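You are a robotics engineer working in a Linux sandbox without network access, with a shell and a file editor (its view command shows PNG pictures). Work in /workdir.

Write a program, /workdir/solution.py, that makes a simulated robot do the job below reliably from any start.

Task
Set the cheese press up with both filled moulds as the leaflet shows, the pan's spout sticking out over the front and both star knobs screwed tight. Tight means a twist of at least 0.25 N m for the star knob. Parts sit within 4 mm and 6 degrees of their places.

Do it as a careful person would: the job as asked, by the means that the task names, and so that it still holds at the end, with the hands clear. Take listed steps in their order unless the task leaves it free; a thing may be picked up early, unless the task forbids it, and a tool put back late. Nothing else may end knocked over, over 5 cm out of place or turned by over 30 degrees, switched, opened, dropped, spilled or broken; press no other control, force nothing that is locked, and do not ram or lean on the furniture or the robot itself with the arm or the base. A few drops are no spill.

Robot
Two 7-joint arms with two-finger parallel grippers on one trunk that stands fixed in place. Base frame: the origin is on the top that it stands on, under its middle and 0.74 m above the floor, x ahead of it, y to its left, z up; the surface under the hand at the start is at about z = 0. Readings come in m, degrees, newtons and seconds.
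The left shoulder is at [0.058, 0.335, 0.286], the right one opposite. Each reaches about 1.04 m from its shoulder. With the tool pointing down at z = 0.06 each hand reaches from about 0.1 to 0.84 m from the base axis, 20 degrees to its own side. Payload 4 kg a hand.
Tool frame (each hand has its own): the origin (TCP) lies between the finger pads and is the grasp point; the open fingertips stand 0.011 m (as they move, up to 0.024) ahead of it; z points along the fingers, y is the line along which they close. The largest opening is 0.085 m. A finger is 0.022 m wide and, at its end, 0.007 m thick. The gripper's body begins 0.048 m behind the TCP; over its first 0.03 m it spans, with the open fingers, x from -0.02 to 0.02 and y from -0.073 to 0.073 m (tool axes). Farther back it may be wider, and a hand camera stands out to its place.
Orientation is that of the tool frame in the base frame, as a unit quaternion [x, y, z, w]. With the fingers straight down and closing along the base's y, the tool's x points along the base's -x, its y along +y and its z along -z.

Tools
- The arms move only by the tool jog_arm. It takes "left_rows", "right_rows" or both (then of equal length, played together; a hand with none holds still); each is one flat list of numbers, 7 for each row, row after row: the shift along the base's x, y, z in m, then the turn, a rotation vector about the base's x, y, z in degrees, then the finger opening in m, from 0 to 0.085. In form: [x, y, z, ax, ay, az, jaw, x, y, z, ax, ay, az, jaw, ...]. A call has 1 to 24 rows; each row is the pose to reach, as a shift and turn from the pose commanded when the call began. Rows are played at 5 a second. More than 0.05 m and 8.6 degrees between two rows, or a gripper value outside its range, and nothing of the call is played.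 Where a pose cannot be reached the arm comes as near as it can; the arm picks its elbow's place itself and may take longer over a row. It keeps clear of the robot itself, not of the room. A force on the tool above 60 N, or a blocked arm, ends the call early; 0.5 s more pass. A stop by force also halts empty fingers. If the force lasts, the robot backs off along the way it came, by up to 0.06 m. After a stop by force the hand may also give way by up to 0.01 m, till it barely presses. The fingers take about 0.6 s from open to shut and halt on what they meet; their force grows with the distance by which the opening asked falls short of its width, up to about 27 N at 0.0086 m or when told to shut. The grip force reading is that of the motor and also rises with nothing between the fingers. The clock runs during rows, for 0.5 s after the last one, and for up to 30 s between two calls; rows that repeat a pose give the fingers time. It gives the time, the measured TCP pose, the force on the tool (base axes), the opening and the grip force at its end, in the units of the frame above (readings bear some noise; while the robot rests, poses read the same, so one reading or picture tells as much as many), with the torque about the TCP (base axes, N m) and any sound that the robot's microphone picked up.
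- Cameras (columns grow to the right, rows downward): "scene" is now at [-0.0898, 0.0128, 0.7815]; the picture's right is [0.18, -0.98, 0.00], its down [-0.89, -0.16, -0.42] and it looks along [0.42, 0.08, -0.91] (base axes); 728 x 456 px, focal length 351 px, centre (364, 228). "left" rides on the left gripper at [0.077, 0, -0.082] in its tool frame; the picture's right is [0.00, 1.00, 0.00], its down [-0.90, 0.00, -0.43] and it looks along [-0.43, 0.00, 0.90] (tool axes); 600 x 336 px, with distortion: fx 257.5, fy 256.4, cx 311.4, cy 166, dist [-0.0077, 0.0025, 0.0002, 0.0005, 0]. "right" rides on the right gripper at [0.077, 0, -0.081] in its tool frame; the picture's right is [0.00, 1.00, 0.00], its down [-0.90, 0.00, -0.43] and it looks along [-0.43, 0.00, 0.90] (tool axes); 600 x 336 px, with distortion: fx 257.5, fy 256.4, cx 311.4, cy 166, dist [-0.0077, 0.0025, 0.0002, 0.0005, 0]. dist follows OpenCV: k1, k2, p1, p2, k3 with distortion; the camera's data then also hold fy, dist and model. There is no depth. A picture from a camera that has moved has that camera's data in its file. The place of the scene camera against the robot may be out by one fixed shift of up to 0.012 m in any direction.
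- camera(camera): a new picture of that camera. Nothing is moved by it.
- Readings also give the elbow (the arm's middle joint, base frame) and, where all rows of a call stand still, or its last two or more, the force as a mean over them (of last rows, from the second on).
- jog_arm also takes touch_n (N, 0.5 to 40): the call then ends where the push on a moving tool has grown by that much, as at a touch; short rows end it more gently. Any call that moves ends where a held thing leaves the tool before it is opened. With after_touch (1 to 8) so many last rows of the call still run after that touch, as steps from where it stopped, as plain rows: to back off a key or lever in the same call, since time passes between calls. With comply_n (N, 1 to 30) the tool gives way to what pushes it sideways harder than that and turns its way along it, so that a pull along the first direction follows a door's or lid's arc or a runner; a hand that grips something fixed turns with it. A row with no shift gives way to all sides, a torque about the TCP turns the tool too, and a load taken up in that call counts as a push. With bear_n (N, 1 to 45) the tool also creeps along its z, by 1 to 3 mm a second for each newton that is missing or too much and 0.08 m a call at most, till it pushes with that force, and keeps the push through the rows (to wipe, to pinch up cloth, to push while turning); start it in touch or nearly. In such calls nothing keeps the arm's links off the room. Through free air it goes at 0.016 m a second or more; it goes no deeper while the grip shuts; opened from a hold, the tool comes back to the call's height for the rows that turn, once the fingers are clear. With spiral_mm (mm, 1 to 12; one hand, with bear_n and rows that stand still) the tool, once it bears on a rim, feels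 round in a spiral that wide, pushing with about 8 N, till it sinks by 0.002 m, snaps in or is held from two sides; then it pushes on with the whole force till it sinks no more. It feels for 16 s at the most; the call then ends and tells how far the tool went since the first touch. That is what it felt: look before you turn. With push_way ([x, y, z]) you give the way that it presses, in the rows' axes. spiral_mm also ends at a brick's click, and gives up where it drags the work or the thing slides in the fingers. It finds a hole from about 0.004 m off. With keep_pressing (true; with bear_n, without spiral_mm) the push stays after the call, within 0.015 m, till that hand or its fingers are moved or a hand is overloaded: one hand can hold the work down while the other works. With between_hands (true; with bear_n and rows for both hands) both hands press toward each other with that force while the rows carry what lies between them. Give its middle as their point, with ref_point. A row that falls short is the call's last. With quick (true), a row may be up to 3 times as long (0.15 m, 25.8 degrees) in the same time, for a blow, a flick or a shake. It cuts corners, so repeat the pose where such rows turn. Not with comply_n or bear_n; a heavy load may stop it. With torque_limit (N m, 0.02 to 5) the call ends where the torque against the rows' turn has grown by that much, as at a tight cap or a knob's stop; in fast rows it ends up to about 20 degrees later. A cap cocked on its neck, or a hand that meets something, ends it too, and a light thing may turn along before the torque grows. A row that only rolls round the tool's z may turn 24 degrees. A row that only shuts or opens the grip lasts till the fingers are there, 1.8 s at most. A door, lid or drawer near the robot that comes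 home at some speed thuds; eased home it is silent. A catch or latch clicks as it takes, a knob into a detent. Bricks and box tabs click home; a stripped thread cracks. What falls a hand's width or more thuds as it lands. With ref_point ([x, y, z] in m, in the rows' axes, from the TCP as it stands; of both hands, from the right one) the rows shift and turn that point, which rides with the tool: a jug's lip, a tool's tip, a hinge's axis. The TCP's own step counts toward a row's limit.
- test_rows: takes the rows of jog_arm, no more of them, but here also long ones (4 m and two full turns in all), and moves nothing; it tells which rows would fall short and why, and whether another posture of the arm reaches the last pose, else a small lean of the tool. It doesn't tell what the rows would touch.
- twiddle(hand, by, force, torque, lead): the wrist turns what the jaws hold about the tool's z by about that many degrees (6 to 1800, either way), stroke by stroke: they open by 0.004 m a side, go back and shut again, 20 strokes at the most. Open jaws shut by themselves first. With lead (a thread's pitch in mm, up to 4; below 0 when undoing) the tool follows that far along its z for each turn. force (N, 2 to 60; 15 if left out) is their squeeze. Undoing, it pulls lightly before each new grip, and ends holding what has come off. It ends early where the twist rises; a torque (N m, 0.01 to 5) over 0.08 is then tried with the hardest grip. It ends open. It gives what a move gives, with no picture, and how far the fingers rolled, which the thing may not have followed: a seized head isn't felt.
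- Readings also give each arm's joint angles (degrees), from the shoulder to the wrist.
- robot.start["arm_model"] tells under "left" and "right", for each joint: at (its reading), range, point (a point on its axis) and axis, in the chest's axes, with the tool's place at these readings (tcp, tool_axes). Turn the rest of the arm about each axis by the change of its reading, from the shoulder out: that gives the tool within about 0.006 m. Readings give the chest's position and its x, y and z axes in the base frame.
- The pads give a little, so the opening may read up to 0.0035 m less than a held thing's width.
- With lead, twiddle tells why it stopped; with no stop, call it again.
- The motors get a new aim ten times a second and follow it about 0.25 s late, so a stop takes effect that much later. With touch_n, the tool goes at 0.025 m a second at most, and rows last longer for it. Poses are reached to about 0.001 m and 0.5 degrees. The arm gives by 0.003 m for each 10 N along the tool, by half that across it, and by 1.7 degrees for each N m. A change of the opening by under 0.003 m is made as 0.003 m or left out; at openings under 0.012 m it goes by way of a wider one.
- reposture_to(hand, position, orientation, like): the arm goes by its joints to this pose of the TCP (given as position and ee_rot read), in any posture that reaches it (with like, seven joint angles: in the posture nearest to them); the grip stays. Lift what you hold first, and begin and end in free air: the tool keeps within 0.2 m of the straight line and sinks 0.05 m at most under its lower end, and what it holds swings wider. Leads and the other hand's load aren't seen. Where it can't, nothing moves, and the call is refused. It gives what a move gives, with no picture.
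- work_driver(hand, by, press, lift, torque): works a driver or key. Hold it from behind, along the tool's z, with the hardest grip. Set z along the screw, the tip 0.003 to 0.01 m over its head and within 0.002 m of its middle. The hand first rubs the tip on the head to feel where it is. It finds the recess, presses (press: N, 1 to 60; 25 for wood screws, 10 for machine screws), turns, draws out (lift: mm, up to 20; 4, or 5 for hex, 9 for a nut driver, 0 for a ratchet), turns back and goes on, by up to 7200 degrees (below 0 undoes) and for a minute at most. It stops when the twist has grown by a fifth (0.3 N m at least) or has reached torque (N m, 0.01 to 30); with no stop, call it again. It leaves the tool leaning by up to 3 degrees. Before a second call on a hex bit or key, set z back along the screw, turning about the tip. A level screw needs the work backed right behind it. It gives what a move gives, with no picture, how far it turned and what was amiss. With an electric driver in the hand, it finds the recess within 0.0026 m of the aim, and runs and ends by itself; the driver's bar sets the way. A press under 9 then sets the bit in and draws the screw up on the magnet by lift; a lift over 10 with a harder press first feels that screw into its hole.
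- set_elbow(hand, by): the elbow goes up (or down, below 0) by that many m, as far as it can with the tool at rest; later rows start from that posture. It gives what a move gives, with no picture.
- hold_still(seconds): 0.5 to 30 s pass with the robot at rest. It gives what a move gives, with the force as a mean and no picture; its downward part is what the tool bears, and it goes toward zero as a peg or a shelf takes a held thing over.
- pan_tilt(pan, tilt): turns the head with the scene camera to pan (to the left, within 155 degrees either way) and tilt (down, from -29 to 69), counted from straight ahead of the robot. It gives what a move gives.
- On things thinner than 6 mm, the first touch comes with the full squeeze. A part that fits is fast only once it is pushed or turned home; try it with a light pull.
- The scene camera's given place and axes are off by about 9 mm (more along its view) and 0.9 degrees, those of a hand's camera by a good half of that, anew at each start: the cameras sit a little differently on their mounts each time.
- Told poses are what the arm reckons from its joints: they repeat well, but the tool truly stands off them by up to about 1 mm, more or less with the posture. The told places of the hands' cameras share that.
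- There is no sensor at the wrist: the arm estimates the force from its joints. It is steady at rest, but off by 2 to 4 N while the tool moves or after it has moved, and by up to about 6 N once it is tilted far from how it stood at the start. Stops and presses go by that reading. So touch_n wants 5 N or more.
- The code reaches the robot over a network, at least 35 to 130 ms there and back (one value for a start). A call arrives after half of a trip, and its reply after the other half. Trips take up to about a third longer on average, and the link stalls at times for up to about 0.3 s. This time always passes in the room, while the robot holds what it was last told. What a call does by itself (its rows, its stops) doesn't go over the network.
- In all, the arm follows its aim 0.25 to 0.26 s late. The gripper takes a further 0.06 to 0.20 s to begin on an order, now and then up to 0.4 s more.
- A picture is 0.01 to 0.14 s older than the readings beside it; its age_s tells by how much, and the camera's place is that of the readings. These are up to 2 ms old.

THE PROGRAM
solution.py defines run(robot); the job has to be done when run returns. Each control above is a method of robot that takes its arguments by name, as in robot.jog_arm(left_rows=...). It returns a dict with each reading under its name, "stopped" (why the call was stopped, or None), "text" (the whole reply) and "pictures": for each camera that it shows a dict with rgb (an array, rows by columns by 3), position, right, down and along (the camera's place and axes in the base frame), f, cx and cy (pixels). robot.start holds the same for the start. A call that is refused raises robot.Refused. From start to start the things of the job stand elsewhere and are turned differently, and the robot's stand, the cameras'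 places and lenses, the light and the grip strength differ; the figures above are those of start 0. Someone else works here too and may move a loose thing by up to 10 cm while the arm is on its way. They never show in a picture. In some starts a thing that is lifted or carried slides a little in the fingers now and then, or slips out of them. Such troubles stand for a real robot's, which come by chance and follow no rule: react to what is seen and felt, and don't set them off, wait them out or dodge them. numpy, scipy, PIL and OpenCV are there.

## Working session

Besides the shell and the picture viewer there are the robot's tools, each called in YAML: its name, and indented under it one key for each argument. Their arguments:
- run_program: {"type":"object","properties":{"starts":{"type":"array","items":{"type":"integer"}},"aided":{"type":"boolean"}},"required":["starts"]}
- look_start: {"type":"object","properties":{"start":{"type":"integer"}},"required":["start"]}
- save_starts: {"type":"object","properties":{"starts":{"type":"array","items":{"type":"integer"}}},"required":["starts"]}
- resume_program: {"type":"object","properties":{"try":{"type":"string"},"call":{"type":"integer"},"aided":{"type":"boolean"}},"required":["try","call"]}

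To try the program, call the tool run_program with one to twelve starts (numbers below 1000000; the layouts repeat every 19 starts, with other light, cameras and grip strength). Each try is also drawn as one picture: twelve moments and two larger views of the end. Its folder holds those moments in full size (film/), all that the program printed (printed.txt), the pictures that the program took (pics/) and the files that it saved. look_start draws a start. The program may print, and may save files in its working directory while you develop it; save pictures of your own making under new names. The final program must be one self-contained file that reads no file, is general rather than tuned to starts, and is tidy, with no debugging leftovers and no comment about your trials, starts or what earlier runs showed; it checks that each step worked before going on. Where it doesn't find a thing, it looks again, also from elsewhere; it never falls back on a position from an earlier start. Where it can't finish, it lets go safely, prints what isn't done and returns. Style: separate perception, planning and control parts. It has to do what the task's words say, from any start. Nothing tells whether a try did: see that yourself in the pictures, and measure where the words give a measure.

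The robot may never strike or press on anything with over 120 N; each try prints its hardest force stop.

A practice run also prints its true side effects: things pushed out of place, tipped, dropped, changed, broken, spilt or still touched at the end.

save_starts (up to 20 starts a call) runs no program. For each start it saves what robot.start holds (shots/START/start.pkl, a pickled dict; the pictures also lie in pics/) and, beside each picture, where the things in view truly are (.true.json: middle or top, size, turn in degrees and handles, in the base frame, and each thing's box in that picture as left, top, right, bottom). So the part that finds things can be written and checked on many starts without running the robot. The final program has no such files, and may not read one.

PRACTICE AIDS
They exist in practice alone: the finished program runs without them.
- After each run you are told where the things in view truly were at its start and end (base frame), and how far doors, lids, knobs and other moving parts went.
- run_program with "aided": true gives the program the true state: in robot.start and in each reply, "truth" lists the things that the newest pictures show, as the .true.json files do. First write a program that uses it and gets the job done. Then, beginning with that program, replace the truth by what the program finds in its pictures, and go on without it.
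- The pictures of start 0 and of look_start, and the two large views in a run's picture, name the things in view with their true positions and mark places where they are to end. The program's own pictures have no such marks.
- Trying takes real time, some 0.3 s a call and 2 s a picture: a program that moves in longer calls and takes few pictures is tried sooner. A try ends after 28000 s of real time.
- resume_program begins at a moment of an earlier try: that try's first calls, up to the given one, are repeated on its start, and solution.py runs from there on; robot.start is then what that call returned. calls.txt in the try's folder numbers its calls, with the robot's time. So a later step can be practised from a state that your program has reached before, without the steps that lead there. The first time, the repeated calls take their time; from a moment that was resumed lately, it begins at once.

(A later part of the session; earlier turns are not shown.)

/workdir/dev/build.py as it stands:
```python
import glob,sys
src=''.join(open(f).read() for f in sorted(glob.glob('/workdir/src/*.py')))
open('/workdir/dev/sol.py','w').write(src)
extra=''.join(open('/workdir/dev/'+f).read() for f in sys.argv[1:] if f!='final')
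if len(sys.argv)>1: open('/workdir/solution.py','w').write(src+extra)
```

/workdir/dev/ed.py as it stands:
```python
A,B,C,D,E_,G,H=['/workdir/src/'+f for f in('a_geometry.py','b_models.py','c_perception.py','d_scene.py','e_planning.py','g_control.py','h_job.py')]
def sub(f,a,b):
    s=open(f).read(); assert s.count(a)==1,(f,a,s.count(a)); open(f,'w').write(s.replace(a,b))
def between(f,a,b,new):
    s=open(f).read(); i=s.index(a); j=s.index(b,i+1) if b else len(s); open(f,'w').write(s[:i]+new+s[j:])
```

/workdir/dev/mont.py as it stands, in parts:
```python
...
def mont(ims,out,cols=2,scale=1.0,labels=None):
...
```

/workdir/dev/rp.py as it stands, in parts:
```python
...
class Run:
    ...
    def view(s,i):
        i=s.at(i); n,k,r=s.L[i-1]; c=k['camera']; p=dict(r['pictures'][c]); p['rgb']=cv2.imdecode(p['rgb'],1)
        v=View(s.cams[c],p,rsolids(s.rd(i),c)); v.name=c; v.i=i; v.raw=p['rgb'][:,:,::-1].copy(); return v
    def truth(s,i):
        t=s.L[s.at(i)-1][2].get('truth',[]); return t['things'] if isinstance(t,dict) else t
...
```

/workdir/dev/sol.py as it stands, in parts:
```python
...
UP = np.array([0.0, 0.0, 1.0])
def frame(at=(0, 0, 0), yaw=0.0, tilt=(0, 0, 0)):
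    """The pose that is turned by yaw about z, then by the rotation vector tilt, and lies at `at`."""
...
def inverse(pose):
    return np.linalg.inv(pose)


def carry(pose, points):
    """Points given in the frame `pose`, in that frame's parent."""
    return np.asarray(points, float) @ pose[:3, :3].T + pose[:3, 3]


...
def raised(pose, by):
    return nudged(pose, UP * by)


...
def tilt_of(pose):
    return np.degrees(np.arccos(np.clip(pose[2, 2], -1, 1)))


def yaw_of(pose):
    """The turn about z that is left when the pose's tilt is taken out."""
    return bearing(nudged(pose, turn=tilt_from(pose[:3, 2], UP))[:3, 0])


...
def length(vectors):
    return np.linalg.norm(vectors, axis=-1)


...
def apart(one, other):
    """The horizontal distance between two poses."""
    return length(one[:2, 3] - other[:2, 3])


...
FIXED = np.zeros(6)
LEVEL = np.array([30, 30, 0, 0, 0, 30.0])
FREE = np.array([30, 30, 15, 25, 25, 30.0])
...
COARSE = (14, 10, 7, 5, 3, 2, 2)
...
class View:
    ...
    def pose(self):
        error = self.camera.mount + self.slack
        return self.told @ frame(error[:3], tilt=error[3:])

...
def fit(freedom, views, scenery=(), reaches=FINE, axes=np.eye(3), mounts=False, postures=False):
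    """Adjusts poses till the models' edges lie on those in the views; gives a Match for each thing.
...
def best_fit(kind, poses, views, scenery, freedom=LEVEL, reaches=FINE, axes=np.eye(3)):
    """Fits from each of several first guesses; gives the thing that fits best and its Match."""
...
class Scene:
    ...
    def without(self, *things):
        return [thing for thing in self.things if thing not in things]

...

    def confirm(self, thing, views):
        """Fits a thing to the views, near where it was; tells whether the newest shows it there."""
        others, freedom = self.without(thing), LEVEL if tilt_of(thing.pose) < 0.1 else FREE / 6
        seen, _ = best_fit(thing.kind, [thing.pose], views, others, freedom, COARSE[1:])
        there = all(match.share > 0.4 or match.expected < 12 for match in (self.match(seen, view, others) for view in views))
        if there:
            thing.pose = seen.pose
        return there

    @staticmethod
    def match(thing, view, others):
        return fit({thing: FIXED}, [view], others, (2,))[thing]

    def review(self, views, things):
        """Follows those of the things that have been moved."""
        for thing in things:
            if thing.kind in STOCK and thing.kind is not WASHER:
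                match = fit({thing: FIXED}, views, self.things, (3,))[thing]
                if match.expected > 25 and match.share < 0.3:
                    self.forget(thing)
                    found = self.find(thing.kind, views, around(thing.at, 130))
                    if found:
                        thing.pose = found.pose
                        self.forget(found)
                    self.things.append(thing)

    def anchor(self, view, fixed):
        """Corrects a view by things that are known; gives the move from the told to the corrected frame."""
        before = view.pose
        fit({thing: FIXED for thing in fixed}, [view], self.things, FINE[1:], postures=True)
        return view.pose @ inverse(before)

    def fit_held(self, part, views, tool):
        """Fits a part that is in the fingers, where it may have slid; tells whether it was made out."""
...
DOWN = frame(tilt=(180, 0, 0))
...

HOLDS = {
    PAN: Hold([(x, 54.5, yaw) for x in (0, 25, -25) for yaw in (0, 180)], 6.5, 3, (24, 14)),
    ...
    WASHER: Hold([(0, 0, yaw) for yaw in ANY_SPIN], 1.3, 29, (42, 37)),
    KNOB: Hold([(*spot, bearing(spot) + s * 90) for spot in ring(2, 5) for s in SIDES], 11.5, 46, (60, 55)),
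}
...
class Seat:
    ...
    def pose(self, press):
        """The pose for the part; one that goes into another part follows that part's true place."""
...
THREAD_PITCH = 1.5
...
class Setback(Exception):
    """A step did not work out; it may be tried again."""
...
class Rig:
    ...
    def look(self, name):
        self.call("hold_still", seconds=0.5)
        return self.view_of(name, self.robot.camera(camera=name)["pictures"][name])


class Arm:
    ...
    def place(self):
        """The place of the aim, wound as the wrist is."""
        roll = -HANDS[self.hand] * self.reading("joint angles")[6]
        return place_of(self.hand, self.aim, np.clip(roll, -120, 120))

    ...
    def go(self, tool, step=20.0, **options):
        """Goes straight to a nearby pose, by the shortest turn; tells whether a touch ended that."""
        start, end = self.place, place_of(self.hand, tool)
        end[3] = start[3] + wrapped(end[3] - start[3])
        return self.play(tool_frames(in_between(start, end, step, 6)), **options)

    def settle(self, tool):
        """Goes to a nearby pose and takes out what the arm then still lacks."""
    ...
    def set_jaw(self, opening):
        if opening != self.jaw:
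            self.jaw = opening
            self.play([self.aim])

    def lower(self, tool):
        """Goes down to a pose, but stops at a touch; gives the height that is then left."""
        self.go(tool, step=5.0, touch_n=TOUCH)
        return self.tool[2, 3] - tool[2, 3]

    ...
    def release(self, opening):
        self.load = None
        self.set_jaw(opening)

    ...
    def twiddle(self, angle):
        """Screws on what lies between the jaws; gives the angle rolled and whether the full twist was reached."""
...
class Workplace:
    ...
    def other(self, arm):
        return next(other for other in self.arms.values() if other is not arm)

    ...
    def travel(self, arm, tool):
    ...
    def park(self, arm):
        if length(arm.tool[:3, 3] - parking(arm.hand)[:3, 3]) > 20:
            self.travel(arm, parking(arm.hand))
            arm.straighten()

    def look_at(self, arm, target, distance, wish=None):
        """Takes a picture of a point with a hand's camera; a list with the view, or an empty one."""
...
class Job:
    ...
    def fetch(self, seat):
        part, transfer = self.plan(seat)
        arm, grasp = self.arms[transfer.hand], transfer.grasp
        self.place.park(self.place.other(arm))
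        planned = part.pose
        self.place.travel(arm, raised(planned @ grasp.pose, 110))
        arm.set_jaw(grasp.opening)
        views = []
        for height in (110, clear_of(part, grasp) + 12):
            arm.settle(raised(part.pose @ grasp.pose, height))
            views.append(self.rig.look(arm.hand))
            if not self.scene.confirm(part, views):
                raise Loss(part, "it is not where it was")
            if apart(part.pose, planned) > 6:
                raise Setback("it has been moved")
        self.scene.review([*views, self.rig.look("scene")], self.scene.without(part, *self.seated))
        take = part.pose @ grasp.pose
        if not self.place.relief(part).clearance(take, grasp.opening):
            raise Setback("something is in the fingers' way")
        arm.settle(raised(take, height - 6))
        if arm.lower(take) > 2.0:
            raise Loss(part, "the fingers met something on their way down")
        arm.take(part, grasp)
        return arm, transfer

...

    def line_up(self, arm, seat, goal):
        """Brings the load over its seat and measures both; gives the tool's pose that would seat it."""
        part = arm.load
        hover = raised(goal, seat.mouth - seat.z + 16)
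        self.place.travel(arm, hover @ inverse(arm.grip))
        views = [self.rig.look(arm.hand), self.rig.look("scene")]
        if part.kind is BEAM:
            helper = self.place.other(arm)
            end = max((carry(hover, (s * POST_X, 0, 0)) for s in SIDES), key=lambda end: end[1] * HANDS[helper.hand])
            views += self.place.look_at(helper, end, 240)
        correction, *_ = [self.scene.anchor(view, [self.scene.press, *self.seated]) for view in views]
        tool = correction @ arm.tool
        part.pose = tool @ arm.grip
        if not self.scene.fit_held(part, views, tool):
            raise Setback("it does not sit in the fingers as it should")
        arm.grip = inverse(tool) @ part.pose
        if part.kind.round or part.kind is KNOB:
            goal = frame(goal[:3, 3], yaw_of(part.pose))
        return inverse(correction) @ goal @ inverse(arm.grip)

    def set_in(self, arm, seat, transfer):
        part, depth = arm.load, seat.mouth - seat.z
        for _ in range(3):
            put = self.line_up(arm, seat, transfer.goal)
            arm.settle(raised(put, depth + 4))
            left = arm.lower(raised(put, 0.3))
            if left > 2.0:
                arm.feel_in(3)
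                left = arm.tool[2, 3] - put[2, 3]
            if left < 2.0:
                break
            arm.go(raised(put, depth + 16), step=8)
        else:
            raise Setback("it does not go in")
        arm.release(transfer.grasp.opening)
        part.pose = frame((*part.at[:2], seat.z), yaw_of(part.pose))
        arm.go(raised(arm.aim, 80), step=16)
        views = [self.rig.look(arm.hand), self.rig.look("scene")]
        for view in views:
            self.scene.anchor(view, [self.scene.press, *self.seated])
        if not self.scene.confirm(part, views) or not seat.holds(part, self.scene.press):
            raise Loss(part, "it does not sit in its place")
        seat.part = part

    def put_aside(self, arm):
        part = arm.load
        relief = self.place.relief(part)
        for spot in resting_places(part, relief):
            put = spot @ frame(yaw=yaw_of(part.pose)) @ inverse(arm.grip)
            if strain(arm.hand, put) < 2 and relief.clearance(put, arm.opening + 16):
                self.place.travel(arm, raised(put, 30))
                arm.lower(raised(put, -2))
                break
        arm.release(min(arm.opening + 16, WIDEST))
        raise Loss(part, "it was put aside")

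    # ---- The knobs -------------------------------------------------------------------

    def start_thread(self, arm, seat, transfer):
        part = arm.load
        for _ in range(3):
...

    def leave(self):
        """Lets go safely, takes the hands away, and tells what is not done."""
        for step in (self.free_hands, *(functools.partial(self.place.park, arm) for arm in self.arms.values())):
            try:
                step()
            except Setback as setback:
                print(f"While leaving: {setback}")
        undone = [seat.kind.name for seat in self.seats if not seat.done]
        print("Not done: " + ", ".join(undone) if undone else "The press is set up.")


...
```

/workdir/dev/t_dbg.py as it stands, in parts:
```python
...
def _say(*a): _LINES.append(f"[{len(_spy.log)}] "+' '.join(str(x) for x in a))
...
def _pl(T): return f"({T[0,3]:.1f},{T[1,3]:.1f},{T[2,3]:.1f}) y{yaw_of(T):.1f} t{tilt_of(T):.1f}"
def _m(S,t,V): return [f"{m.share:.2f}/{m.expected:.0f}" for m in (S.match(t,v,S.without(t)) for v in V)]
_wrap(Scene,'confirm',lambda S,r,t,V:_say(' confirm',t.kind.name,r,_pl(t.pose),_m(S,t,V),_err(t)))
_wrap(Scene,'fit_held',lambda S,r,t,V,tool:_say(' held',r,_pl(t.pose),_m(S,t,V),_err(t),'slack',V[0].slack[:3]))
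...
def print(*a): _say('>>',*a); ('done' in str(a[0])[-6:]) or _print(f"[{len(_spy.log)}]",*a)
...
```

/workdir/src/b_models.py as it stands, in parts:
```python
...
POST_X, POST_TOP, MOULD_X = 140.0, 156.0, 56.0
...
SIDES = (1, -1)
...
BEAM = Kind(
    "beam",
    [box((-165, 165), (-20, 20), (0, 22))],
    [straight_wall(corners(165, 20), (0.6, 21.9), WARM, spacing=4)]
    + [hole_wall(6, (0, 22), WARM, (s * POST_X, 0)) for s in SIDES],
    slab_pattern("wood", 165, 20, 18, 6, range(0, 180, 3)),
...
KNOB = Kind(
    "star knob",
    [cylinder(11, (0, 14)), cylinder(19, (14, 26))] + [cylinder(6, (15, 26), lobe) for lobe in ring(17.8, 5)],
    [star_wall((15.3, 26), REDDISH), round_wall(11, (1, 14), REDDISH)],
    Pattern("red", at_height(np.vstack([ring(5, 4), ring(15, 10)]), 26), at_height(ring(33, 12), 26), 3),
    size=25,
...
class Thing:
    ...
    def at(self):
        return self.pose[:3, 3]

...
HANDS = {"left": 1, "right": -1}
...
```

View /workdir/runs/014_start0/film.png

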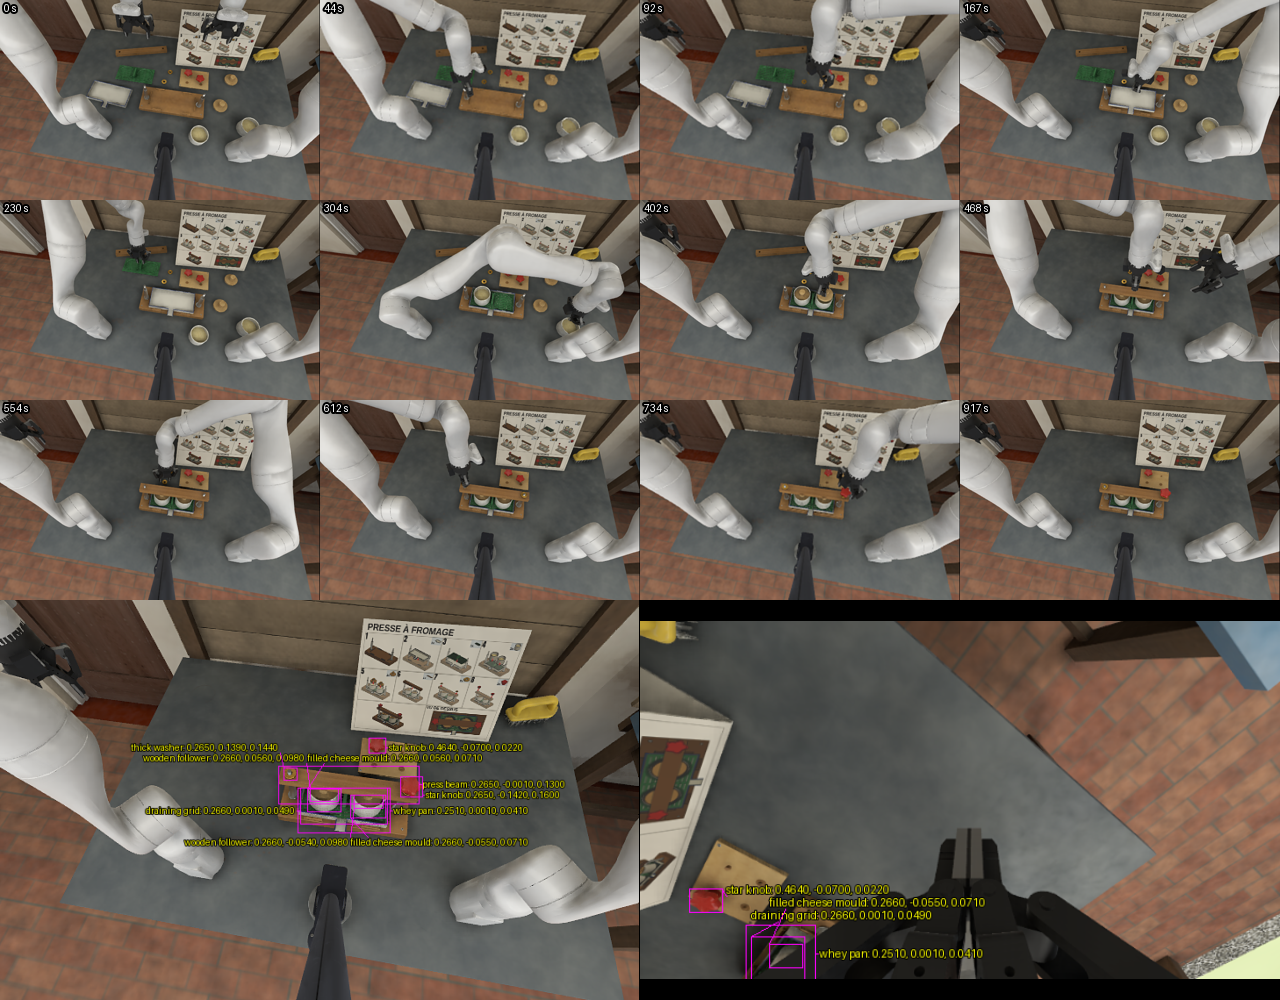

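```bash
cd /workdir && python - <<'E'
import sys; sys.path.insert(0,'dev')
from ed import *
between(D,'    def confirm','    @staticmethod','''    def confirm(self, thing, views, earlier=()):
        """Fits a thing near where it was, also to earlier views; tells whether the new views show it there."""
        others, freedom = self.without(thing), LEVEL if tilt_of(thing.pose) < 0.1 else FREE / 6
        seen, _ = best_fit(thing.kind, [thing.pose], [*earlier, *views], others, freedom, COARSE[1:])
        there = self.match(seen, views, others).share > 0.38
        if there:
            thing.pose = seen.pose
        return there

''')
between(D,'    def match','    def review','''    def match(thing, views, others):
        return fit({thing: FIXED}, views, others, (2,))[thing]

''')
sub(H,'''            views.append(self.rig.look(arm.hand))
            if not self.scene.confirm(part, views):
''','''            views.append(self.rig.look(arm.hand))
            if not self.scene.confirm(part, views[-1:], views[:-1]):
''')
between(H,'    def line_up','    def set_in','''    def line_up(self, arm, seat, goal, closely):
        """Brings the load over its seat and measures both; gives the tool's pose that would seat it.

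        The other hand's camera helps if it is to be done closely, or if the load has slid.
        """
        part = arm.load
        hover = raised(goal, seat.mouth - seat.z + 16)
        self.place.travel(arm, hover @ inverse(arm.grip))
        fixed = [self.scene.press, *self.seated]
        views = [self.rig.look(arm.hand), self.rig.look("scene")]
        correction, _ = (self.scene.anchor(view, fixed) for view in views)
        tool = correction @ arm.tool
        expected = part.pose = tool @ arm.grip
        seen = self.scene.fit_held(part, views, tool)
        if closely or part.kind is BEAM or not seen or length(part.at - expected[:3, 3]) > 2:
            helper = self.place.other(arm)
            ends = carry(hover, [(s * POST_X * (part.kind is BEAM), 0, 0) for s in SIDES])
            views += self.place.look_at(helper, max(ends, key=lambda end: end[1] * HANDS[helper.hand]), 240)
            self.scene.anchor(views[-1], fixed)
            if not self.scene.fit_held(part, views, tool):
                raise Setback("it does not sit in the fingers as it should")
        arm.grip = inverse(tool) @ part.pose
        if part.kind.round or part.kind is KNOB:
            goal = frame(goal[:3, 3], yaw_of(part.pose))
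        return inverse(correction) @ goal @ inverse(arm.grip)

''')
s=open(H).read().replace('''        for _ in range(3):
            put = self.line_up(arm, seat, transfer.goal)''','''        for attempt in range(3):
            put = self.line_up(arm, seat, transfer.goal, closely=attempt > 0)'''); open(H,'w').write(s)
between(H,'        arm.release(transfer.grasp.opening)\n        part.pose = frame((*seat.pose','    def leave','''        arm.release(transfer.grasp.opening)
        part.pose = frame((*seat.pose(self.scene.press)[:2, 3], seat.mouth - 2), yaw_of(part.pose))
        seat.part = part

    def tighten(self, seat):
        """Screws a knob down till it is tight, and stays so at a second try."""
        knob = seat.part
        arm = min(self.arms.values(), key=lambda arm: apart(arm.tool, knob.pose))
        self.place.park(self.place.other(arm))
        for _ in range(12):
            over = frame(knob.at + UP * KNOB_DEPTH, yaw_of(arm.tool @ DOWN)) @ DOWN
            arm.set_jaw(max(arm.jaw, 62.0))
            if apart(arm.tool, over) > 5:
                self.place.travel(arm, raised(over, 50))
            arm.settle(raised(over, max(arm.tool[2, 3] - over[2, 3], 0)))
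            if arm.tool[2, 3] > over[2, 3] + 1 and arm.lower(over) > 3:
                raise Setback("the fingers do not get round it")
            rolled, tight = arm.twiddle(720)
            knob.pose = raised(knob.pose, max(-rolled / 360 * THREAD_PITCH, seat.z - knob.at[2]))
            if tight and rolled < 15:
                break
        else:
            raise Setback("it does not get tight")
        arm.go(raised(arm.aim, 70), step=16)

''')
sub(E_,'''HOLDS = {''','''# The height of the TCP over a knob's underside while it is screwed on.
KNOB_DEPTH = 31.0

HOLDS = {''')
sub(E_,"for s in SIDES], 11.5, 46,","for s in SIDES], 9.5, 46,")
sub('dev/t_dbg.py',"S.match(t,v,S.without(t))","S.match(t,[v],S.without(t))")
sub('dev/t_dbg.py',"lambda S,r,t,V:_say(' confirm'","lambda S,r,t,V,*a:_say(' confirm'")
E
python dev/build.py t_dbg.py
```

```text
(no output)
```

run_program:
  starts: [0,1,2,3]
  aided: true

```text
start 0: the program ran to its end; ended at 951 s after 575 calls; force stops 0; side effects: none; picture: runs/015_start0/film.png
truly, at the start (base frame, m): whey pan middle [0.25, 0.357, 0.011], turned -96.0 degrees; draining grid middle [0.419, 0.244, 0.015], turned -91.0 degrees; filled cheese mould middle [0.102, -0.147, 0.031], turned -96.0 degrees; wooden follower middle [0.47, -0.324, 0.02], turned -178.0 degrees; thick washer middle [0.47, 0.037, 0.003], turned -53.0 degrees; filled cheese mould middle [0.181, -0.385, 0.031], turned -87.0 degrees; wooden follower middle [0.291, -0.262, 0.02], turned -80.0 degrees; thick washer middle [0.396, 0.064, 0.003], turned 69.0 degrees; press beam middle [0.597, 0.243, 0.011], turned 105.0 degrees; star knob middle [0.464, -0.07, 0.022], turned -90.0 degrees; star knob middle [0.434, -0.14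, 0.022], turned -85.0 degrees; leaflet middle [0.636, -0.192, 0.133], turned -87.0 degrees
truly, at the end (base frame, m): whey pan middle [0.251, -0.001, 0.041], turned -90.0 degrees; draining grid middle [0.265, 0.0, 0.049], turned -91.0 degrees; filled cheese mould middle [0.266, 0.055, 0.071], turned -68.0 degrees; wooden follower middle [0.266, 0.056, 0.098], turned -118.0 degrees; thick washer middle [0.265, 0.139, 0.144], turned -67.0 degrees; filled cheese mould middle [0.266, -0.056, 0.071], turned -74.0 degrees; wooden follower middle [0.266, -0.057, 0.098], turned -50.0 degrees; press beam middle [0.265, -0.001, 0.13], turned 90.0 degrees; star knob middle [0.464, -0.07, 0.022], turned -90.0 degrees; star knob middle [0.265, -0.142, 0.16], turned -2.0 degrees
[331] beam: the beam slipped out of the left hand
[414] washer: the washer slipped out of the right hand
[571] star knob: screwing was stopped: the grip shut on nothing
[572] Giving up: the right arm was stopped: stopped in row 3 (right hand): the held thing left the tool; the commanded pose is now the measured one
[576] Not done: star knob, star knob
cpu 87 calls 576

start 1: the program ran to its end; ended at 975 s after 696 calls; force stops 5, the hardest at 74 N; side effects: none; picture: runs/015_start1/film.png
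truly, at the start (base frame, m): whey pan middle [0.212, 0.261, 0.011], turned -80.0 degrees; draining grid middle [0.409, 0.272, 0.015], turned -105.0 degrees; filled cheese mould middle [0.262, -0.299, 0.031], turned -40.0 degrees; wooden follower middle [0.487, -0.433, 0.02], turned 170.0 degrees; thick washer middle [0.354, -0.35, 0.003], turned 9.0 degrees; filled cheese mould middle [0.259, -0.466, 0.031], turned -53.0 degrees; wooden follower middle [0.386, -0.257, 0.02], turned -90.0 degrees; thick washer middle [0.47, -0.022, 0.003], turned 172.0 degrees; press beam middle [0.614, 0.217, 0.011], turned 111.0 degrees; star knob middle [0.521, -0.134, 0.022], turned -133.0 degrees; star knob middle [0.487, -0.229, 0.022], turned 114.0 degrees; leaflet middle [0.685, -0.183, 0.133], turned -92.0 degrees
truly, at the end (base frame, m): whey pan middle [0.302, -0.051, 0.041], turned -90.0 degrees; draining grid middle [0.317, -0.051, 0.049], turned -90.0 degrees; filled cheese mould middle [0.319, 0.006, 0.071], turned 0.0 degrees; wooden follower middle [0.477, 0.081, 0.02], turned 163.0 degrees; thick washer middle [0.354, -0.35, 0.003], turned 9.0 degrees; filled cheese mould middle [0.316, -0.108, 0.071], turned 22.0 degrees; wooden follower middle [0.32, 0.005, 0.098], turned -5.0 degrees; thick washer middle [0.47, -0.022, 0.003], turned 172.0 degrees; press beam middle [0.614, 0.217, 0.011], turned 111.0 degrees; star knob middle [0.521, -0.134, 0.022], turned -133.0 degrees; star knob middle [0.487, -0.229, 0.022], turned 114.0 degrees
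[265] follower: it does not sit in its place
[322] follower: it does not sit in its place
[375] follower: it does not sit in its place
[439] follower: the right arm was stopped: stopped in row 1 (right hand): the force on the tool passed its limit at 69 N (the readings are from after the stop); the commanded pose is now the measured one
[502] follower: the left arm was stopped: stopped in row 1 (left hand): the force on the tool passed its limit at 71 N (the readings are from after the stop); the commanded pose is now the measured one
[563] follower: the left arm was stopped: stopped in row 1 (left hand): the force on the tool passed its limit at 74 N (the readings are from after the stop); the commanded pose is now the measured one
[626] follower: the left arm was stopped: stopped in row 1 (left hand): the force on the tool passed its limit at 67 N (the readings are from after the stop); the commanded pose is now the measured one
[689] follower: the left arm was stopped: stopped in row 1 (left hand): the force on the tool passed its limit at 71 N (the readings are from after the stop); the commanded pose is now the measured one
[689] Giving up: the left arm was stopped: stopped in row 1 (left hand): the force on the tool passed its limit at 71 N (the readings are from after the stop); the commanded pose is now the measured one
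[697] Not done: follower, follower, beam, washer, washer, star knob, star knob
cpu 131 calls 697

start 2: the program ran to its end; ended at 442 s after 354 calls; force stops 0; side effects: cp beam is still touched; picture: runs/015_start2/film.png
truly, at the start (base frame, m): whey pan middle [0.222, 0.397, 0.011], turned -96.0 degrees; draining grid middle [0.45, 0.4, 0.015], turned -24.0 degrees; filled cheese mould middle [0.173, -0.217, 0.031], turned 0.0 degrees; wooden follower middle [0.423, -0.231, 0.02], turned -116.0 degrees; thick washer middle [0.132, 0.0, 0.003], turned -157.0 degrees; filled cheese mould middle [0.285, -0.37, 0.031], turned -68.0 degrees; wooden follower middle [0.441, -0.402, 0.02], turned -111.0 degrees; thick washer middle [0.421, -0.133, 0.008], turned -111.0 degrees; press beam middle [0.607, 0.171, 0.011], turned 4.0 degrees; star knob middle [0.483, -0.035, 0.022], turned -92.0 degrees; star knob middle [0.491, -0.104, 0.022], turned -90.0 degrees; leaflet middle [0.678, -0.127, 0.133], turned -93.0 degrees
truly, at the end (base frame, m): whey pan middle [0.3, 0.051, 0.041], turned -90.0 degrees; draining grid middle [0.314, 0.052, 0.049], turned -90.0 degrees; filled cheese mould middle [0.315, -0.005, 0.071], turned 30.0 degrees; wooden follower middle [0.316, 0.107, 0.098], turned -70.0 degrees; thick washer middle [0.132, 0.0, 0.003], turned -157.0 degrees; filled cheese mould middle [0.315, 0.106, 0.071], turned 5.0 degrees; wooden follower middle [0.315, -0.005, 0.098], turned -51.0 degrees; thick washer middle [0.421, -0.133, 0.008], turned -111.0 degrees; press beam middle [0.657, 0.215, 0.011], turned 5.0 degrees; star knob middle [0.483, -0.035, 0.022], turned -92.0 degrees; star knob middle [0.491, -0.104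, 0.022], turned -90.0 degrees; leaflet middle [0.678, -0.127, 0.133], turned -93.0 degrees
[316] beam: it is not where it was
Traceback (most recent call last):
  File "solution.py", line 1957, in run
    try: _run(_spy)
         ~~~~^^^^^^
  File "solution.py", line 1902, in run
    job.work()
    ~~~~~~~~^^
  File "solution.py", line 1699, in work
    self.serve(seat)
    ~~~~~~~~~~^^^^^^
  File "solution.py", line 1738, in serve
    self.set_in(arm, seat, transfer)
    ~~~~~~~~~~~^^^^^^^^^^^^^^^^^^^^^
  File "solution.py", line 1816, in set_in
    put = self.line_up(arm, seat, transfer.goal, closely=attempt > 0)
  File "solution.py", line 1794, in line_up
    self.place.travel(arm, hover @ inverse(arm.grip))
    ~~~~~~~~~~~~~~~~~^^^^^^^^^^^^^^^^^^^^^^^^^^^^^^^^
  File "solution.py", line 1599, in travel
    if arm.reaches(way):
       ~~~~~~~~~~~^^^^^
  File "solution.py", line 1473, in reaches
    return "every row is in reach" in self.rig.robot.test_rows(**self._rows(tool_frames(places[:24])))["text"]
                                      ~~~~~~~~~~~~~~~~~~~~~~~~^^^^^^^^^^^^^^^^^^^^^^^^^^^^^^^^^^^^^^^^
  File "solution.py", line 1917, in f
    try: r=getattr(s._r,n)(**k)
           ~~~~~~~~~~~~~~~^^^^^
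Refused: 1.514372183742037 is not a number from -1.5 to 1.5

cpu 66 calls 355

start 3: the program ran to its end; ended at 1739 s after 1353 calls; force stops 0; side effects: none; picture: runs/015_start3/film.png
truly, at the start (base frame, m): whey pan middle [0.202, 0.58, 0.011], turned -116.0 degrees; draining grid middle [0.435, 0.621, 0.015], turned -85.0 degrees; filled cheese mould middle [0.151, 0.027, 0.031], turned -81.0 degrees; wooden follower middle [0.415, 0.014, 0.02], turned -178.0 degrees; thick washer middle [0.696, 0.356, 0.003], turned 58.0 degrees; filled cheese mould middle [0.289, -0.101, 0.031], turned 77.0 degrees; wooden follower middle [0.433, -0.1, 0.02], turned -2.0 degrees; thick washer middle [0.457, 0.279, 0.003], turned -168.0 degrees; press beam middle [0.601, 0.522, 0.011], turned -89.0 degrees; star knob middle [0.514, 0.18, 0.022], turned -90.0 degrees; star knob middle [0.491, 0.106, 0.022], turned -95.0 degrees; leaflet middle [0.685, 0.085, 0.133], turned -92.0 degrees
truly, at the end (base frame, m): whey pan middle [0.301, 0.249, 0.041], turned -90.0 degrees; draining grid middle [0.316, 0.25, 0.049], turned -91.0 degrees; filled cheese mould middle [0.316, 0.194, 0.071], turned -36.0 degrees; wooden follower middle [0.317, 0.306, 0.098], turned -134.0 degrees; thick washer middle [0.696, 0.356, 0.003], turned 58.0 degrees; filled cheese mould middle [0.317, 0.306, 0.071], turned 137.0 degrees; wooden follower middle [0.422, 0.092, 0.027], turned 17.0 degrees; thick washer middle [0.457, 0.279, 0.003], turned -168.0 degrees; press beam middle [0.601, 0.522, 0.011], turned -89.0 degrees; star knob middle [0.514, 0.18, 0.022], turned -90.0 degrees; star knob middle [0.491, 0.106, 0.022], turned -95.0 degrees
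[235] follower: it is not where it was
[310] follower: the follower slipped out of the left hand
[490] follower: a follower is nowhere to be seen
[634] follower: a follower is nowhere to be seen
[778] follower: a follower is nowhere to be seen
[922] follower: a follower is nowhere to be seen
[1066] follower: a follower is nowhere to be seen
[1210] follower: a follower is nowhere to be seen
[1354] follower: a follower is nowhere to be seen
[1354] Giving up: a follower is nowhere to be seen
[1354] Not done: follower, beam, washer, washer, star knob, star knob
cpu 284 calls 1354
```

```bash
cd /workdir && tail -22 runs/015_start0/trace.txt | cut -c1-230; echo; grep -n "" runs/015_start1/trace.txt | sed -n '15,90p' | cut -c1-220
```

```text
[512] plan star knob (435.4,-140.6,8.0) y41.3 t0.0 right lean 0 open 60 cost 0.19 t 648.5
[522]  confirm star knob True (435.1,-139.6,8.0) y40.8 t0.0 ['0.77/54'] err[1.1 0.4 0. ] tilt 0.0/0
[527]  confirm star knob True (435.3,-139.8,8.0) y41.7 t0.0 ['0.68/54'] err[1.3 0.2 0. ] tilt 0.0/0
[533]  lower left -0.1 [-0.8 -0.7] [ 2.   0.8 -1. ]
[534]  take 46.0 [  8.8  40.9 -25.9 111.   29.7  34.5  41.9]
[540]  held True (265.3,-140.4,171.5) y74.8 t0.3 ['0.72/41', '0.44/10'] err[ 1.3  1.7 -0.5] tilt 0.3/1 slack [-0.3 -0.1  0.7]
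[544]   * jog_arm ['stopped in row 2 (right hand): the force on the tool changed by as much as was asked; the commanded pose now l'] [ 262.7 -141.4  186.6] [1.8, 2.8, -0.2]
[544]  lower left 4.4 [-0.1 -0.1] [ 1.8  2.8 -0.2]
[547]   * jog_arm ['stopped in row 5 (right hand): the force on the tool changed by as much as was asked; the commanded pose now l'] [ 266.  -139.6  185.7] [0.9, -1.7, -1.1]
[548]  fast True (264.4,-141.3,154.1) y-100.5 t0.3
[554]   * twiddle ['fingers rolled: 720.0', 'strokes: 5'] [ 265.9 -139.2  185.3] [0.7, 0.1, -1.4]
[558]  lower left -0.2 [-0.   0.2] [ 0.6 -1.3  0.7]
[559]   * twiddle ['fingers rolled: 720.0', 'strokes: 5'] [ 265.8 -138.   182.1] [1.8, -1.2, -1.2]
[563]  lower left 0.7 [ 0.4 -0.2] [ 1.1  0.7 -0.5]
[564]   * twiddle ['fingers rolled: 496.0', 'strokes: 5', 'stopped: the twist at the wrist rose to the torque asked for'] [ 263.3 -139.5  177.6] [1.7, 0.8, 0.0]
[568]   * twiddle ['fingers rolled: 30.0', 'strokes: 2', 'stopped: the twist at the wrist rose to the torque asked for'] [ 265.6 -140.2  179.2] [0.6, 0.9, 0.3]
[570]  lower left -0.1 [-0.2  0.1] [ 2.1  0.4 -0.7]
[571]   * twiddle ['fingers rolled: 145.0', 'strokes: 3', 'stopped: the grip shut on nothing'] [ 290.  -116.6  184.3] [9.0, 11.4, -0.3]
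[571] >> star knob: screwing was stopped: the grip shut on nothing
[572]   * jog_arm ['stopped in row 3 (right hand): the held thing left the tool; the commanded pose is now the measured one'] [ 285.2 -122.8  226. ] [2.1, 1.2, -1.1]
[572] >> Giving up: the right arm was stopped: stopped in row 3 (right hand): the held thing left the tool; the commanded pose is now the measured one
[576] >> Not done: star knob, star knob

15:[90]  confirm whey pan True (227.3,264.7,0.0) y-79.5 t0.0 ['0.93/101'] err[1.5 1.2 0. ] tilt 0.0/0
16:[95]  confirm whey pan True (227.2,264.3,0.0) y-79.4 t0.0 ['0.88/73'] err[1.4 0.7 0. ] tilt 0.0/0
17:[101]  lower left 0.2 [ 0.1 -0.1] [ 0.9 -0.4  0. ]
18:[102]  take 2.9 [ 55.4  66.4 -38.5  56.8  38.1  67.6  10.8]
19:[109]  held True (315.6,-50.0,51.3) y-89.4 t0.5 ['0.68/37', '0.94/118'] err[0.5 0.8 0.2] tilt 0.5/0 slack [-0.3 -0.   0. ]
20:[111]  lower left 0.2 [ 0.6 -0.2] [ 1.7  1.1 -0.9]
21:[117]  confirm whey pan True (315.9,-49.7,30.0) y-90.3 t0.0 ['0.92/96', '0.86/123'] err[0.9 1.4 0. ] tilt 0.0/0
22:[117] >> whey pan: done
23:[117] plan draining grid (409.5,272.3,0.0) y75.5 t0.0 left lean 0 open 26 cost 0.21 t 182.9
24:[127]  confirm draining grid True (409.7,272.0,0.0) y75.4 t0.0 ['0.96/150'] err[0.7 0.  0. ] tilt 0.0/0
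25:[132]  confirm draining grid True (409.7,272.1,0.0) y75.4 t0.0 ['0.91/112'] err[0.7 0.1 0. ] tilt 0.0/0
26:[138]  lower left -0.5 [ 0.2 -0.7] [-0.7 -0.1  0.9]
27:[139]  take 9.9 [ -3.1  35.2 -16.8 123.1  23.5  24.7 -17.8]
28:[145]  held True (314.9,-49.2,68.4) y89.9 t0.4 ['0.87/101', '0.89/114'] err[-0.2 -0.2 -0.6] tilt 0.4/0 slack [0.4 0.4 0.6]
29:[149]  lower left 0.3 [ 0.3 -0.2] [0.1 0.5 0. ]
30:[155]  confirm draining grid True (316.4,-50.1,34.0) y89.9 t0.0 ['0.88/87', '0.94/100'] err[-0.6 -0.1  0. ] tilt 0.0/0
31:[155] >> draining grid: done
32:[155] plan cheese mould (262.1,-300.1,0.0) y0.0 t0.0 right lean -12 open 22 cost 0.31 t 229.1
33:[166]  confirm cheese mould True (262.3,-299.6,0.0) y0.0 t0.0 ['0.85/125'] err[ 0.3 -0.6  0. ] tilt 0.0/0
34:[171]  confirm cheese mould True (262.2,-299.5,0.0) y0.0 t0.0 ['0.68/111'] err[ 0.2 -0.5  0. ] tilt 0.0/0
35:[177]  lower left -0.3 [-0.2 -0. ] [ 0.6  0.8 -0.5]
36:[178]  take 4.3 [-15.2  27.7 -28.1 134.5  29.8  36.   -8. ]
37:[185]  held True (315.8,6.7,62.9) y45.1 t1.1 ['0.79/79', '0.87/103'] err[-0.6 -1.4 -0.1] tilt 1.1/2 slack [-0.4  0.9  0.2]
38:[189]  lower left 0.3 [ 0.7 -0.2] [ 0.6 -0.4 -2.9]
39:[195]  confirm cheese mould True (317.2,8.0,40.0) y44.9 t0.0 ['0.91/124', '0.86/127'] err[0.2 1.  0. ] tilt 0.0/0
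40:[195] >> cheese mould: done
41:[195] plan cheese mould (259.2,-467.0,0.0) y0.0 t0.0 right lean 0 open 22 cost 0.23 t 278.8
42:[202]  confirm cheese mould True (258.5,-466.7,0.0) y0.0 t0.0 ['0.87/121'] err[-0.5 -0.7  0. ] tilt 0.0/0
43:[206]  confirm cheese mould True (258.4,-466.8,0.0) y0.0 t0.0 ['0.82/101'] err[-0.6 -0.8  0. ] tilt 0.0/0
44:[212]  lower left -0.1 [-0.5 -0.1] [0.2 0.1 0. ]
45:[213]  take 4.3 [-50.   24.6 -17.3 135.   19.   22.4  61.3]
46:[220]  held True (315.4,-104.5,61.6) y74.9 t0.3 ['0.90/77', '0.88/102'] err[ 0.4  0.3 -0.4] tilt 0.3/1 slack [-0.2 -0.9 -0.4]
47:[223]  lower left -0.1 [-0.6 -0.6] [ 1.5  0.2 -3.5]
48:[229]  confirm cheese mould True (315.9,-106.6,40.0) y74.9 t0.0 ['0.93/112', '0.88/127'] err[-0.1  0.4  0. ] tilt 0.0/0
49:[229] >> cheese mould: done
50:[229] plan follower (386.9,-258.1,0.0) y0.0 t0.0 right lean 0 open 38 cost 1.65 t 317.8
51:[237]  confirm follower True (387.5,-257.9,0.0) y0.0 t0.0 ['0.85/73'] err[ 1.5 -0.9  0. ] tilt 0.0/0
52:[242]  confirm follower True (387.4,-257.8,0.0) y0.0 t0.0 ['0.70/60'] err[ 1.4 -0.8  0. ] tilt 0.0/0
53:[248]  lower left -0.2 [-0.6 -0.2] [1.1 0.7 0.3]
54:[249]  take 29.9 [  9.4  31.6  -3.6 127.2   4.9  21.1 -61.6]
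55:[255]  held True (316.5,8.7,117.8) y44.7 t0.3 ['0.61/34', '0.55/34'] err[-0.4  0.7 -0.2] tilt 0.3/0 slack [-0.4  0.6  0.6]
56:[259]  lower left 0.4 [ 0.8 -0.3] [ 0.9  0.  -0.6]
57:[265]  confirm follower True (319.0,8.1,78.0) y44.7 t0.0 ['0.85/52', '0.80/29'] err[1.  1.1 0. ] tilt 0.0/0
58:[265] >> follower: it does not sit in its place
59:[286]  find follower None
60:[286]  find follower (319.5,6.8,78.0) y-0.2 t0.0
61:[286] plan follower (319.5,6.8,78.0) y-0.2 t0.0 left lean 12 open 38 cost 3.16 t 388.6
62:[294]  confirm follower True (319.7,7.1,78.0) y-0.2 t0.0 ['0.72/52'] err[1.7 0.1 0. ] tilt 0.0/0
63:[299]  confirm follower True (319.2,6.9,78.0) y-0.2 t0.0 ['0.65/34'] err[ 1.2 -0.1  0. ] tilt 0.0/0
64:[305]  lower left -0.3 [0.1 0.1] [-1.8 -0.5  1.5]
65:[306]  take 29.6 [ 37.6  24.6 -23.2 119.7  31.2  30.4 -54. ]
66:[312]  held True (316.7,8.4,118.3) y29.9 t0.2 ['0.83/40', '0.48/26'] err[-0.3  0.5 -0.7] tilt 0.2/0 slack [-0.4  0.4  0.3]
67:[316]  lower left -0.5 [-0.2 -0.3] [-0.7  0.4  1.3]
68:[322]  confirm follower True (317.9,8.4,78.0) y29.9 t0.0 ['0.77/60', '0.76/28'] err[0.9 1.4 0. ] tilt 0.0/0
69:[322] >> follower: it does not sit in its place
70:[340]  find follower None
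71:[340]  find follower (316.2,6.8,78.0) y0.0 t0.0
72:[340] plan follower (316.2,6.8,78.0) y0.0 t0.0 right lean -12 open 38 cost 3.07 t 445.0
73:[349]  confirm follower True (318.2,8.6,78.0) y0.0 t0.0 ['0.68/52'] err[1.2 1.6 0. ] tilt 0.0/0
74:[354]  confirm follower True (318.4,8.5,78.0) y0.0 t0.0 ['0.55/36'] err[1.4 1.5 0. ] tilt 0.0/0
75:[360]  lower left -0.5 [ 0.  -0.3] [ 1.3 -1.7 -2.3]
76:[361]  take 29.6 [ 26.5  44.4 -42.5  91.6  26.9  67.7 -31.2]
77:[367]  held True (315.4,8.7,119.0) y-45.0 t0.3 ['0.65/33', '0.67/51'] err[-0.6  0.6 -0. ] tilt 0.3/0 slack [-0.4  0.9  0.5]
78:[369]  lower left 0.2 [-0.1 -0. ] [ 1.3 -0.3 -1.4]
79:[375]  confirm follower True (318.7,7.9,78.0) y-44.9 t0.0 ['0.79/50', '0.80/31'] err[1.7 0.9 0. ] tilt 0.0/0
80:[375] >> follower: it does not sit in its place
81:[394]  find follower None
82:[394]  find follower (317.5,7.2,78.0) y0.1 t0.0
83:[394] plan follower (488.2,-434.1,0.0) y0.0 t0.0 right lean 0 open 38 cost 1.64 t 513.9
84:[404]  confirm follower True (487.6,-434.1,0.0) y0.0 t0.0 ['0.84/74'] err[ 0.6 -1.1  0. ] tilt 0.0/0
85:[409]  confirm follower True (487.5,-434.1,0.0) y0.0 t0.0 ['0.77/60'] err[ 0.5 -1.1  0. ] tilt 0.0/0
86:[415]  lower left 0.7 [ 0.2 -0.2] [ 1.  -0.8 -1. ]
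87:[416]  take 29.9 [-14.7  38.8  -1.1 107.4   1.   33.4 -61.9]
88:[423]  held True (313.0,8.5,117.8) y60.0 t17.4 ['0.66/43', '0.62/33'] err[ 2.9  0.1 -1.1] tilt 17.4/1 slack [-0.1  0.8  0.7]
89:[423]  held True (313.0,8.5,117.9) y60.0 t17.5 ['0.66/43', '0.62/33'] err[ 2.9  0.1 -1.1] tilt 17.5/1 slack [-0.1  0.8  0.7]
90:[427]   * jog_arm ['stopped in row 2 (right hand): the force on the tool changed by as much as was asked; the commanded pose now l'] [309.9  11.2 156.3] [-1.4, -1.3, 2.2]
```

```bash
cd /workdir && sed -n '90,96p' runs/015_start1/trace.txt | cut -c1-250; grep -h -B3 -A2 "left the tool" runs/015_start[03]/trace.txt | cut -c1-200; python - <<'E'
import sys; sys.path.insert(0,'/workdir/dev')
from rp import *
R=Run('015_start0',False)
print([t for t in R.truth(575) if 'knob' in t['name']]); print([t for t in R.truth(540) if 'knob' in t['name']])
print(R.L[563][2]['text'][:1500])
R3=Run('015_start3',False); print([t for t in R3.truth(330) if 'follower' in t['name']])
R2=Run('015_start2',False)
ims=[R3.view(i).raw[:336,:600] for i in R3.pics if 310<i<332][1:4]+[R2.view(i).raw[:336,:600] for i in R2.pics if 316<i<350][1:4]
mont(ims,'v/a.png',3,1.0)
E
```

```text
[427]   * jog_arm ['stopped in row 2 (right hand): the force on the tool changed by as much as was asked; the commanded pose now l'] [309.9  11.2 156.3] [-1.4, -1.3, 2.2]
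[427]  lower left 36.1 [1.1 1.1] [-1.4 -1.3  2.2]
[428]   * jog_arm ['the right tool went since the first touch: [-0.0004, 0.0031, -0.0001]'] [309.5  14.6 156. ] [-2.1, -0.9, 4.9]
[436]  held True (312.9,7.8,122.2) y60.1 t0.6 ['0.85/39', '0.21/10'] err[-0.4 -0.2  0.2] tilt 0.6/1 slack [0.2 0.7 0.6]
[436]  held True (312.9,7.8,122.2) y60.1 t0.6 ['0.85/40', '0.21/10'] err[-0.3 -0.2  0.2] tilt 0.6/1 slack [0.2 0.7 0.6]
[439]   * jog_arm ['stops so far: 1, the hardest at 69 N', 'stopped in row 1 (right hand): the force on the tool passed its limit at 69 N (the readings are from after the'] [312.2  12.3 156. ] [-0.1, 0.2, 3.0]
[439] >> follower: the right arm was stopped: stopped in row 1 (right hand): the force on the tool passed its limit at 69 N (the readings are from after the stop); the commanded pose is now the measured one
[322]  confirm beam True (597.3,244.0,0.0) y105.2 t0.0 ['0.94/92'] err[0.3 1.  0. ] tilt 0.0/0
[328]  lower left 0.0 [0.  0.8] [-0.5 -3.9  0.4]
[329]  take 40.0 [ -6.4  53.5 -27.7  84.6  29.7  49.2  43.1]
[331]   * jog_arm ['stopped in row 8 (left hand): the held thing left the tool; the commanded pose is now the measured one'] [515.  194.5  77.5] [-0.3, -2.2, 1.7]
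[331] >> beam: the beam slipped out of the left hand
[349]  find beam (555.9,220.4,0.0) y103.2 t0.0
--
[405]  confirm washer True (395.5,63.6,0.0) y-0.0 t0.0 ['0.83/36'] err[-0.5 -0.4  0. ] tilt 0.0/0
[411]  lower left -0.0 [ 0.7 -0.1] [ 2.3  1.6 -1. ]
[412]  take 29.6 [ 50.6  47.3   1.7  91.3  -1.3  41.4 -18.3]
[414]   * jog_arm ['stopped in row 7 (right hand): the held thing left the tool; the commanded pose is now the measured one'] [380.    7.1  90.1] [2.5, 1.5, -0.5]
[414] >> washer: the washer slipped out of the right hand
[435]  find washer (390.4,45.3,0.0) y0.1 t0.0
--
[570]  lower left -0.1 [-0.2  0.1] [ 2.1  0.4 -0.7]
[571]   * twiddle ['fingers rolled: 145.0', 'strokes: 3', 'stopped: the grip shut on nothing'] [ 290.  -116.6  184.3] [9.0, 11.4, -0.3]
[571] >> star knob: screwing was stopped: the grip shut on nothing
[572]   * jog_arm ['stopped in row 3 (right hand): the held thing left the tool; the commanded pose is now the measured one'] [ 285.2 -122.8  226. ] [2.1, 1.2, -1.1]
[572] >> Giving up: the right arm was stopped: stopped in row 3 (right hand): the held thing left the tool; the commanded pose is now the measured one
[576] >> Not done: star knob, star knob
--
[301]  confirm follower True (434.0,-100.9,0.0) y0.0 t0.0 ['0.73/61'] err[ 1.  -0.9  0. ] tilt 0.0/0
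[307]  lower left -0.1 [ 0.2 -0.2] [-0.1  1.5 -1.2]
[308]  take 30.0 [ 30.7  57.2 -36.5  76.9  36.3  57.8 -44.2]
[310]   * jog_arm ['stopped in row 14 (left hand): the held thing left the tool; the commanded pose is now the measured one'] [422.1  87.3 117.1] [0.2, 1.5, -1.7]
[310] >> follower: the follower slipped out of the left hand
[328]  find follower None
[{'name': 'star knob', 'centre': [0.464, -0.07, 0.022], 'size': [0.048, 0.046, 0.028], 'yaw': -90.0, 'tilt': 0, 'foot_top_z': [0.008, 0.036]}, {'name': 'star knob', 'centre': [0.264, -0.142, 0.186], 'size': [0.048, 0.046, 0.028], 'yaw': -51.0, 'tilt': 1, 'foot_top_z': [0.172, 0.2]}]
[{'name': 'star knob', 'centre': [0.464, -0.07, 0.022], 'size': [0.048, 0.046, 0.028], 'yaw': -90.0, 'tilt': 0, 'foot_top_z': [0.008, 0.036]}, {'name': 'star knob', 'centre': [0.264, -0.142, 0.186], 'size': [0.048, 0.046, 0.028], 'yaw': -51.0, 'tilt': 1, 'foot_top_z': [0.172, 0.2]}]
time_s: 885.4
left_position: [0.2895, 0.6099, 0.2994]
left_ee_rot: [0.907, 0.42, -0.004, 0.0]
left_ft_force: [-1.6, -0.3, 2.2]
left_mean force: [-1.58, -0.28, 2.18]
left_moment: [-0.03, -0.2, -0.08]
left_gripper_width: 0.0424
left_grip_force: 0.0
left_joint angles: [-53.8, 8.8, -3.7, 98.4, 0.8, 73.2, 0.2]
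left_elbow: [0.0931, 0.3851, 0.702]
right_position: [0.2633, -0.1395, 0.1776]
right_ee_rot: [0.961, 0.276, -0.004, 0.0]
right_ft_force: [1.7, 0.8, 0.0]
right_mean force: [1.7, 0.66, -0.4]
right_moment: [-0.18, 0.14, -0.02]
right_gripper_width: 0.0676
right_grip_force: 0.1
right_joint angles: [23.8, 8.2, -21.0, 125.7, 3.7, 47.0, -15.2]
right_elbow: [0.1161, -0.3118, 0.703]
chest position: [-0.0001, -0.0002, 0.2858]
chest axes: [[1.0, 0.0, 0.0], [0.0, 1.0, 0.0], [0.0, 0.0, 1.0]]
head pan, tilt: [10.3, 64.9]
fingers rolled: 496.0
strokes: 5
stopped: the twist at the wrist rose to the torque asked for
[{'name': 'wooden follower', 'centre': [0.317, 0.306, 0.098], 'size': [0.075, 0.075, 0.04], 'yaw': -134.0, 'tilt': 0, 'foot_top_z': [0.078, 0.118]}, {'name': 'wooden follower', 'centre': [0.422, 0.092, 0.027], 'size': [0.075, 0.075, 0.04], 'yaw': 17.0, 'tilt': 13, 'foot_top_z': [-0.002, 0.057]}]
```

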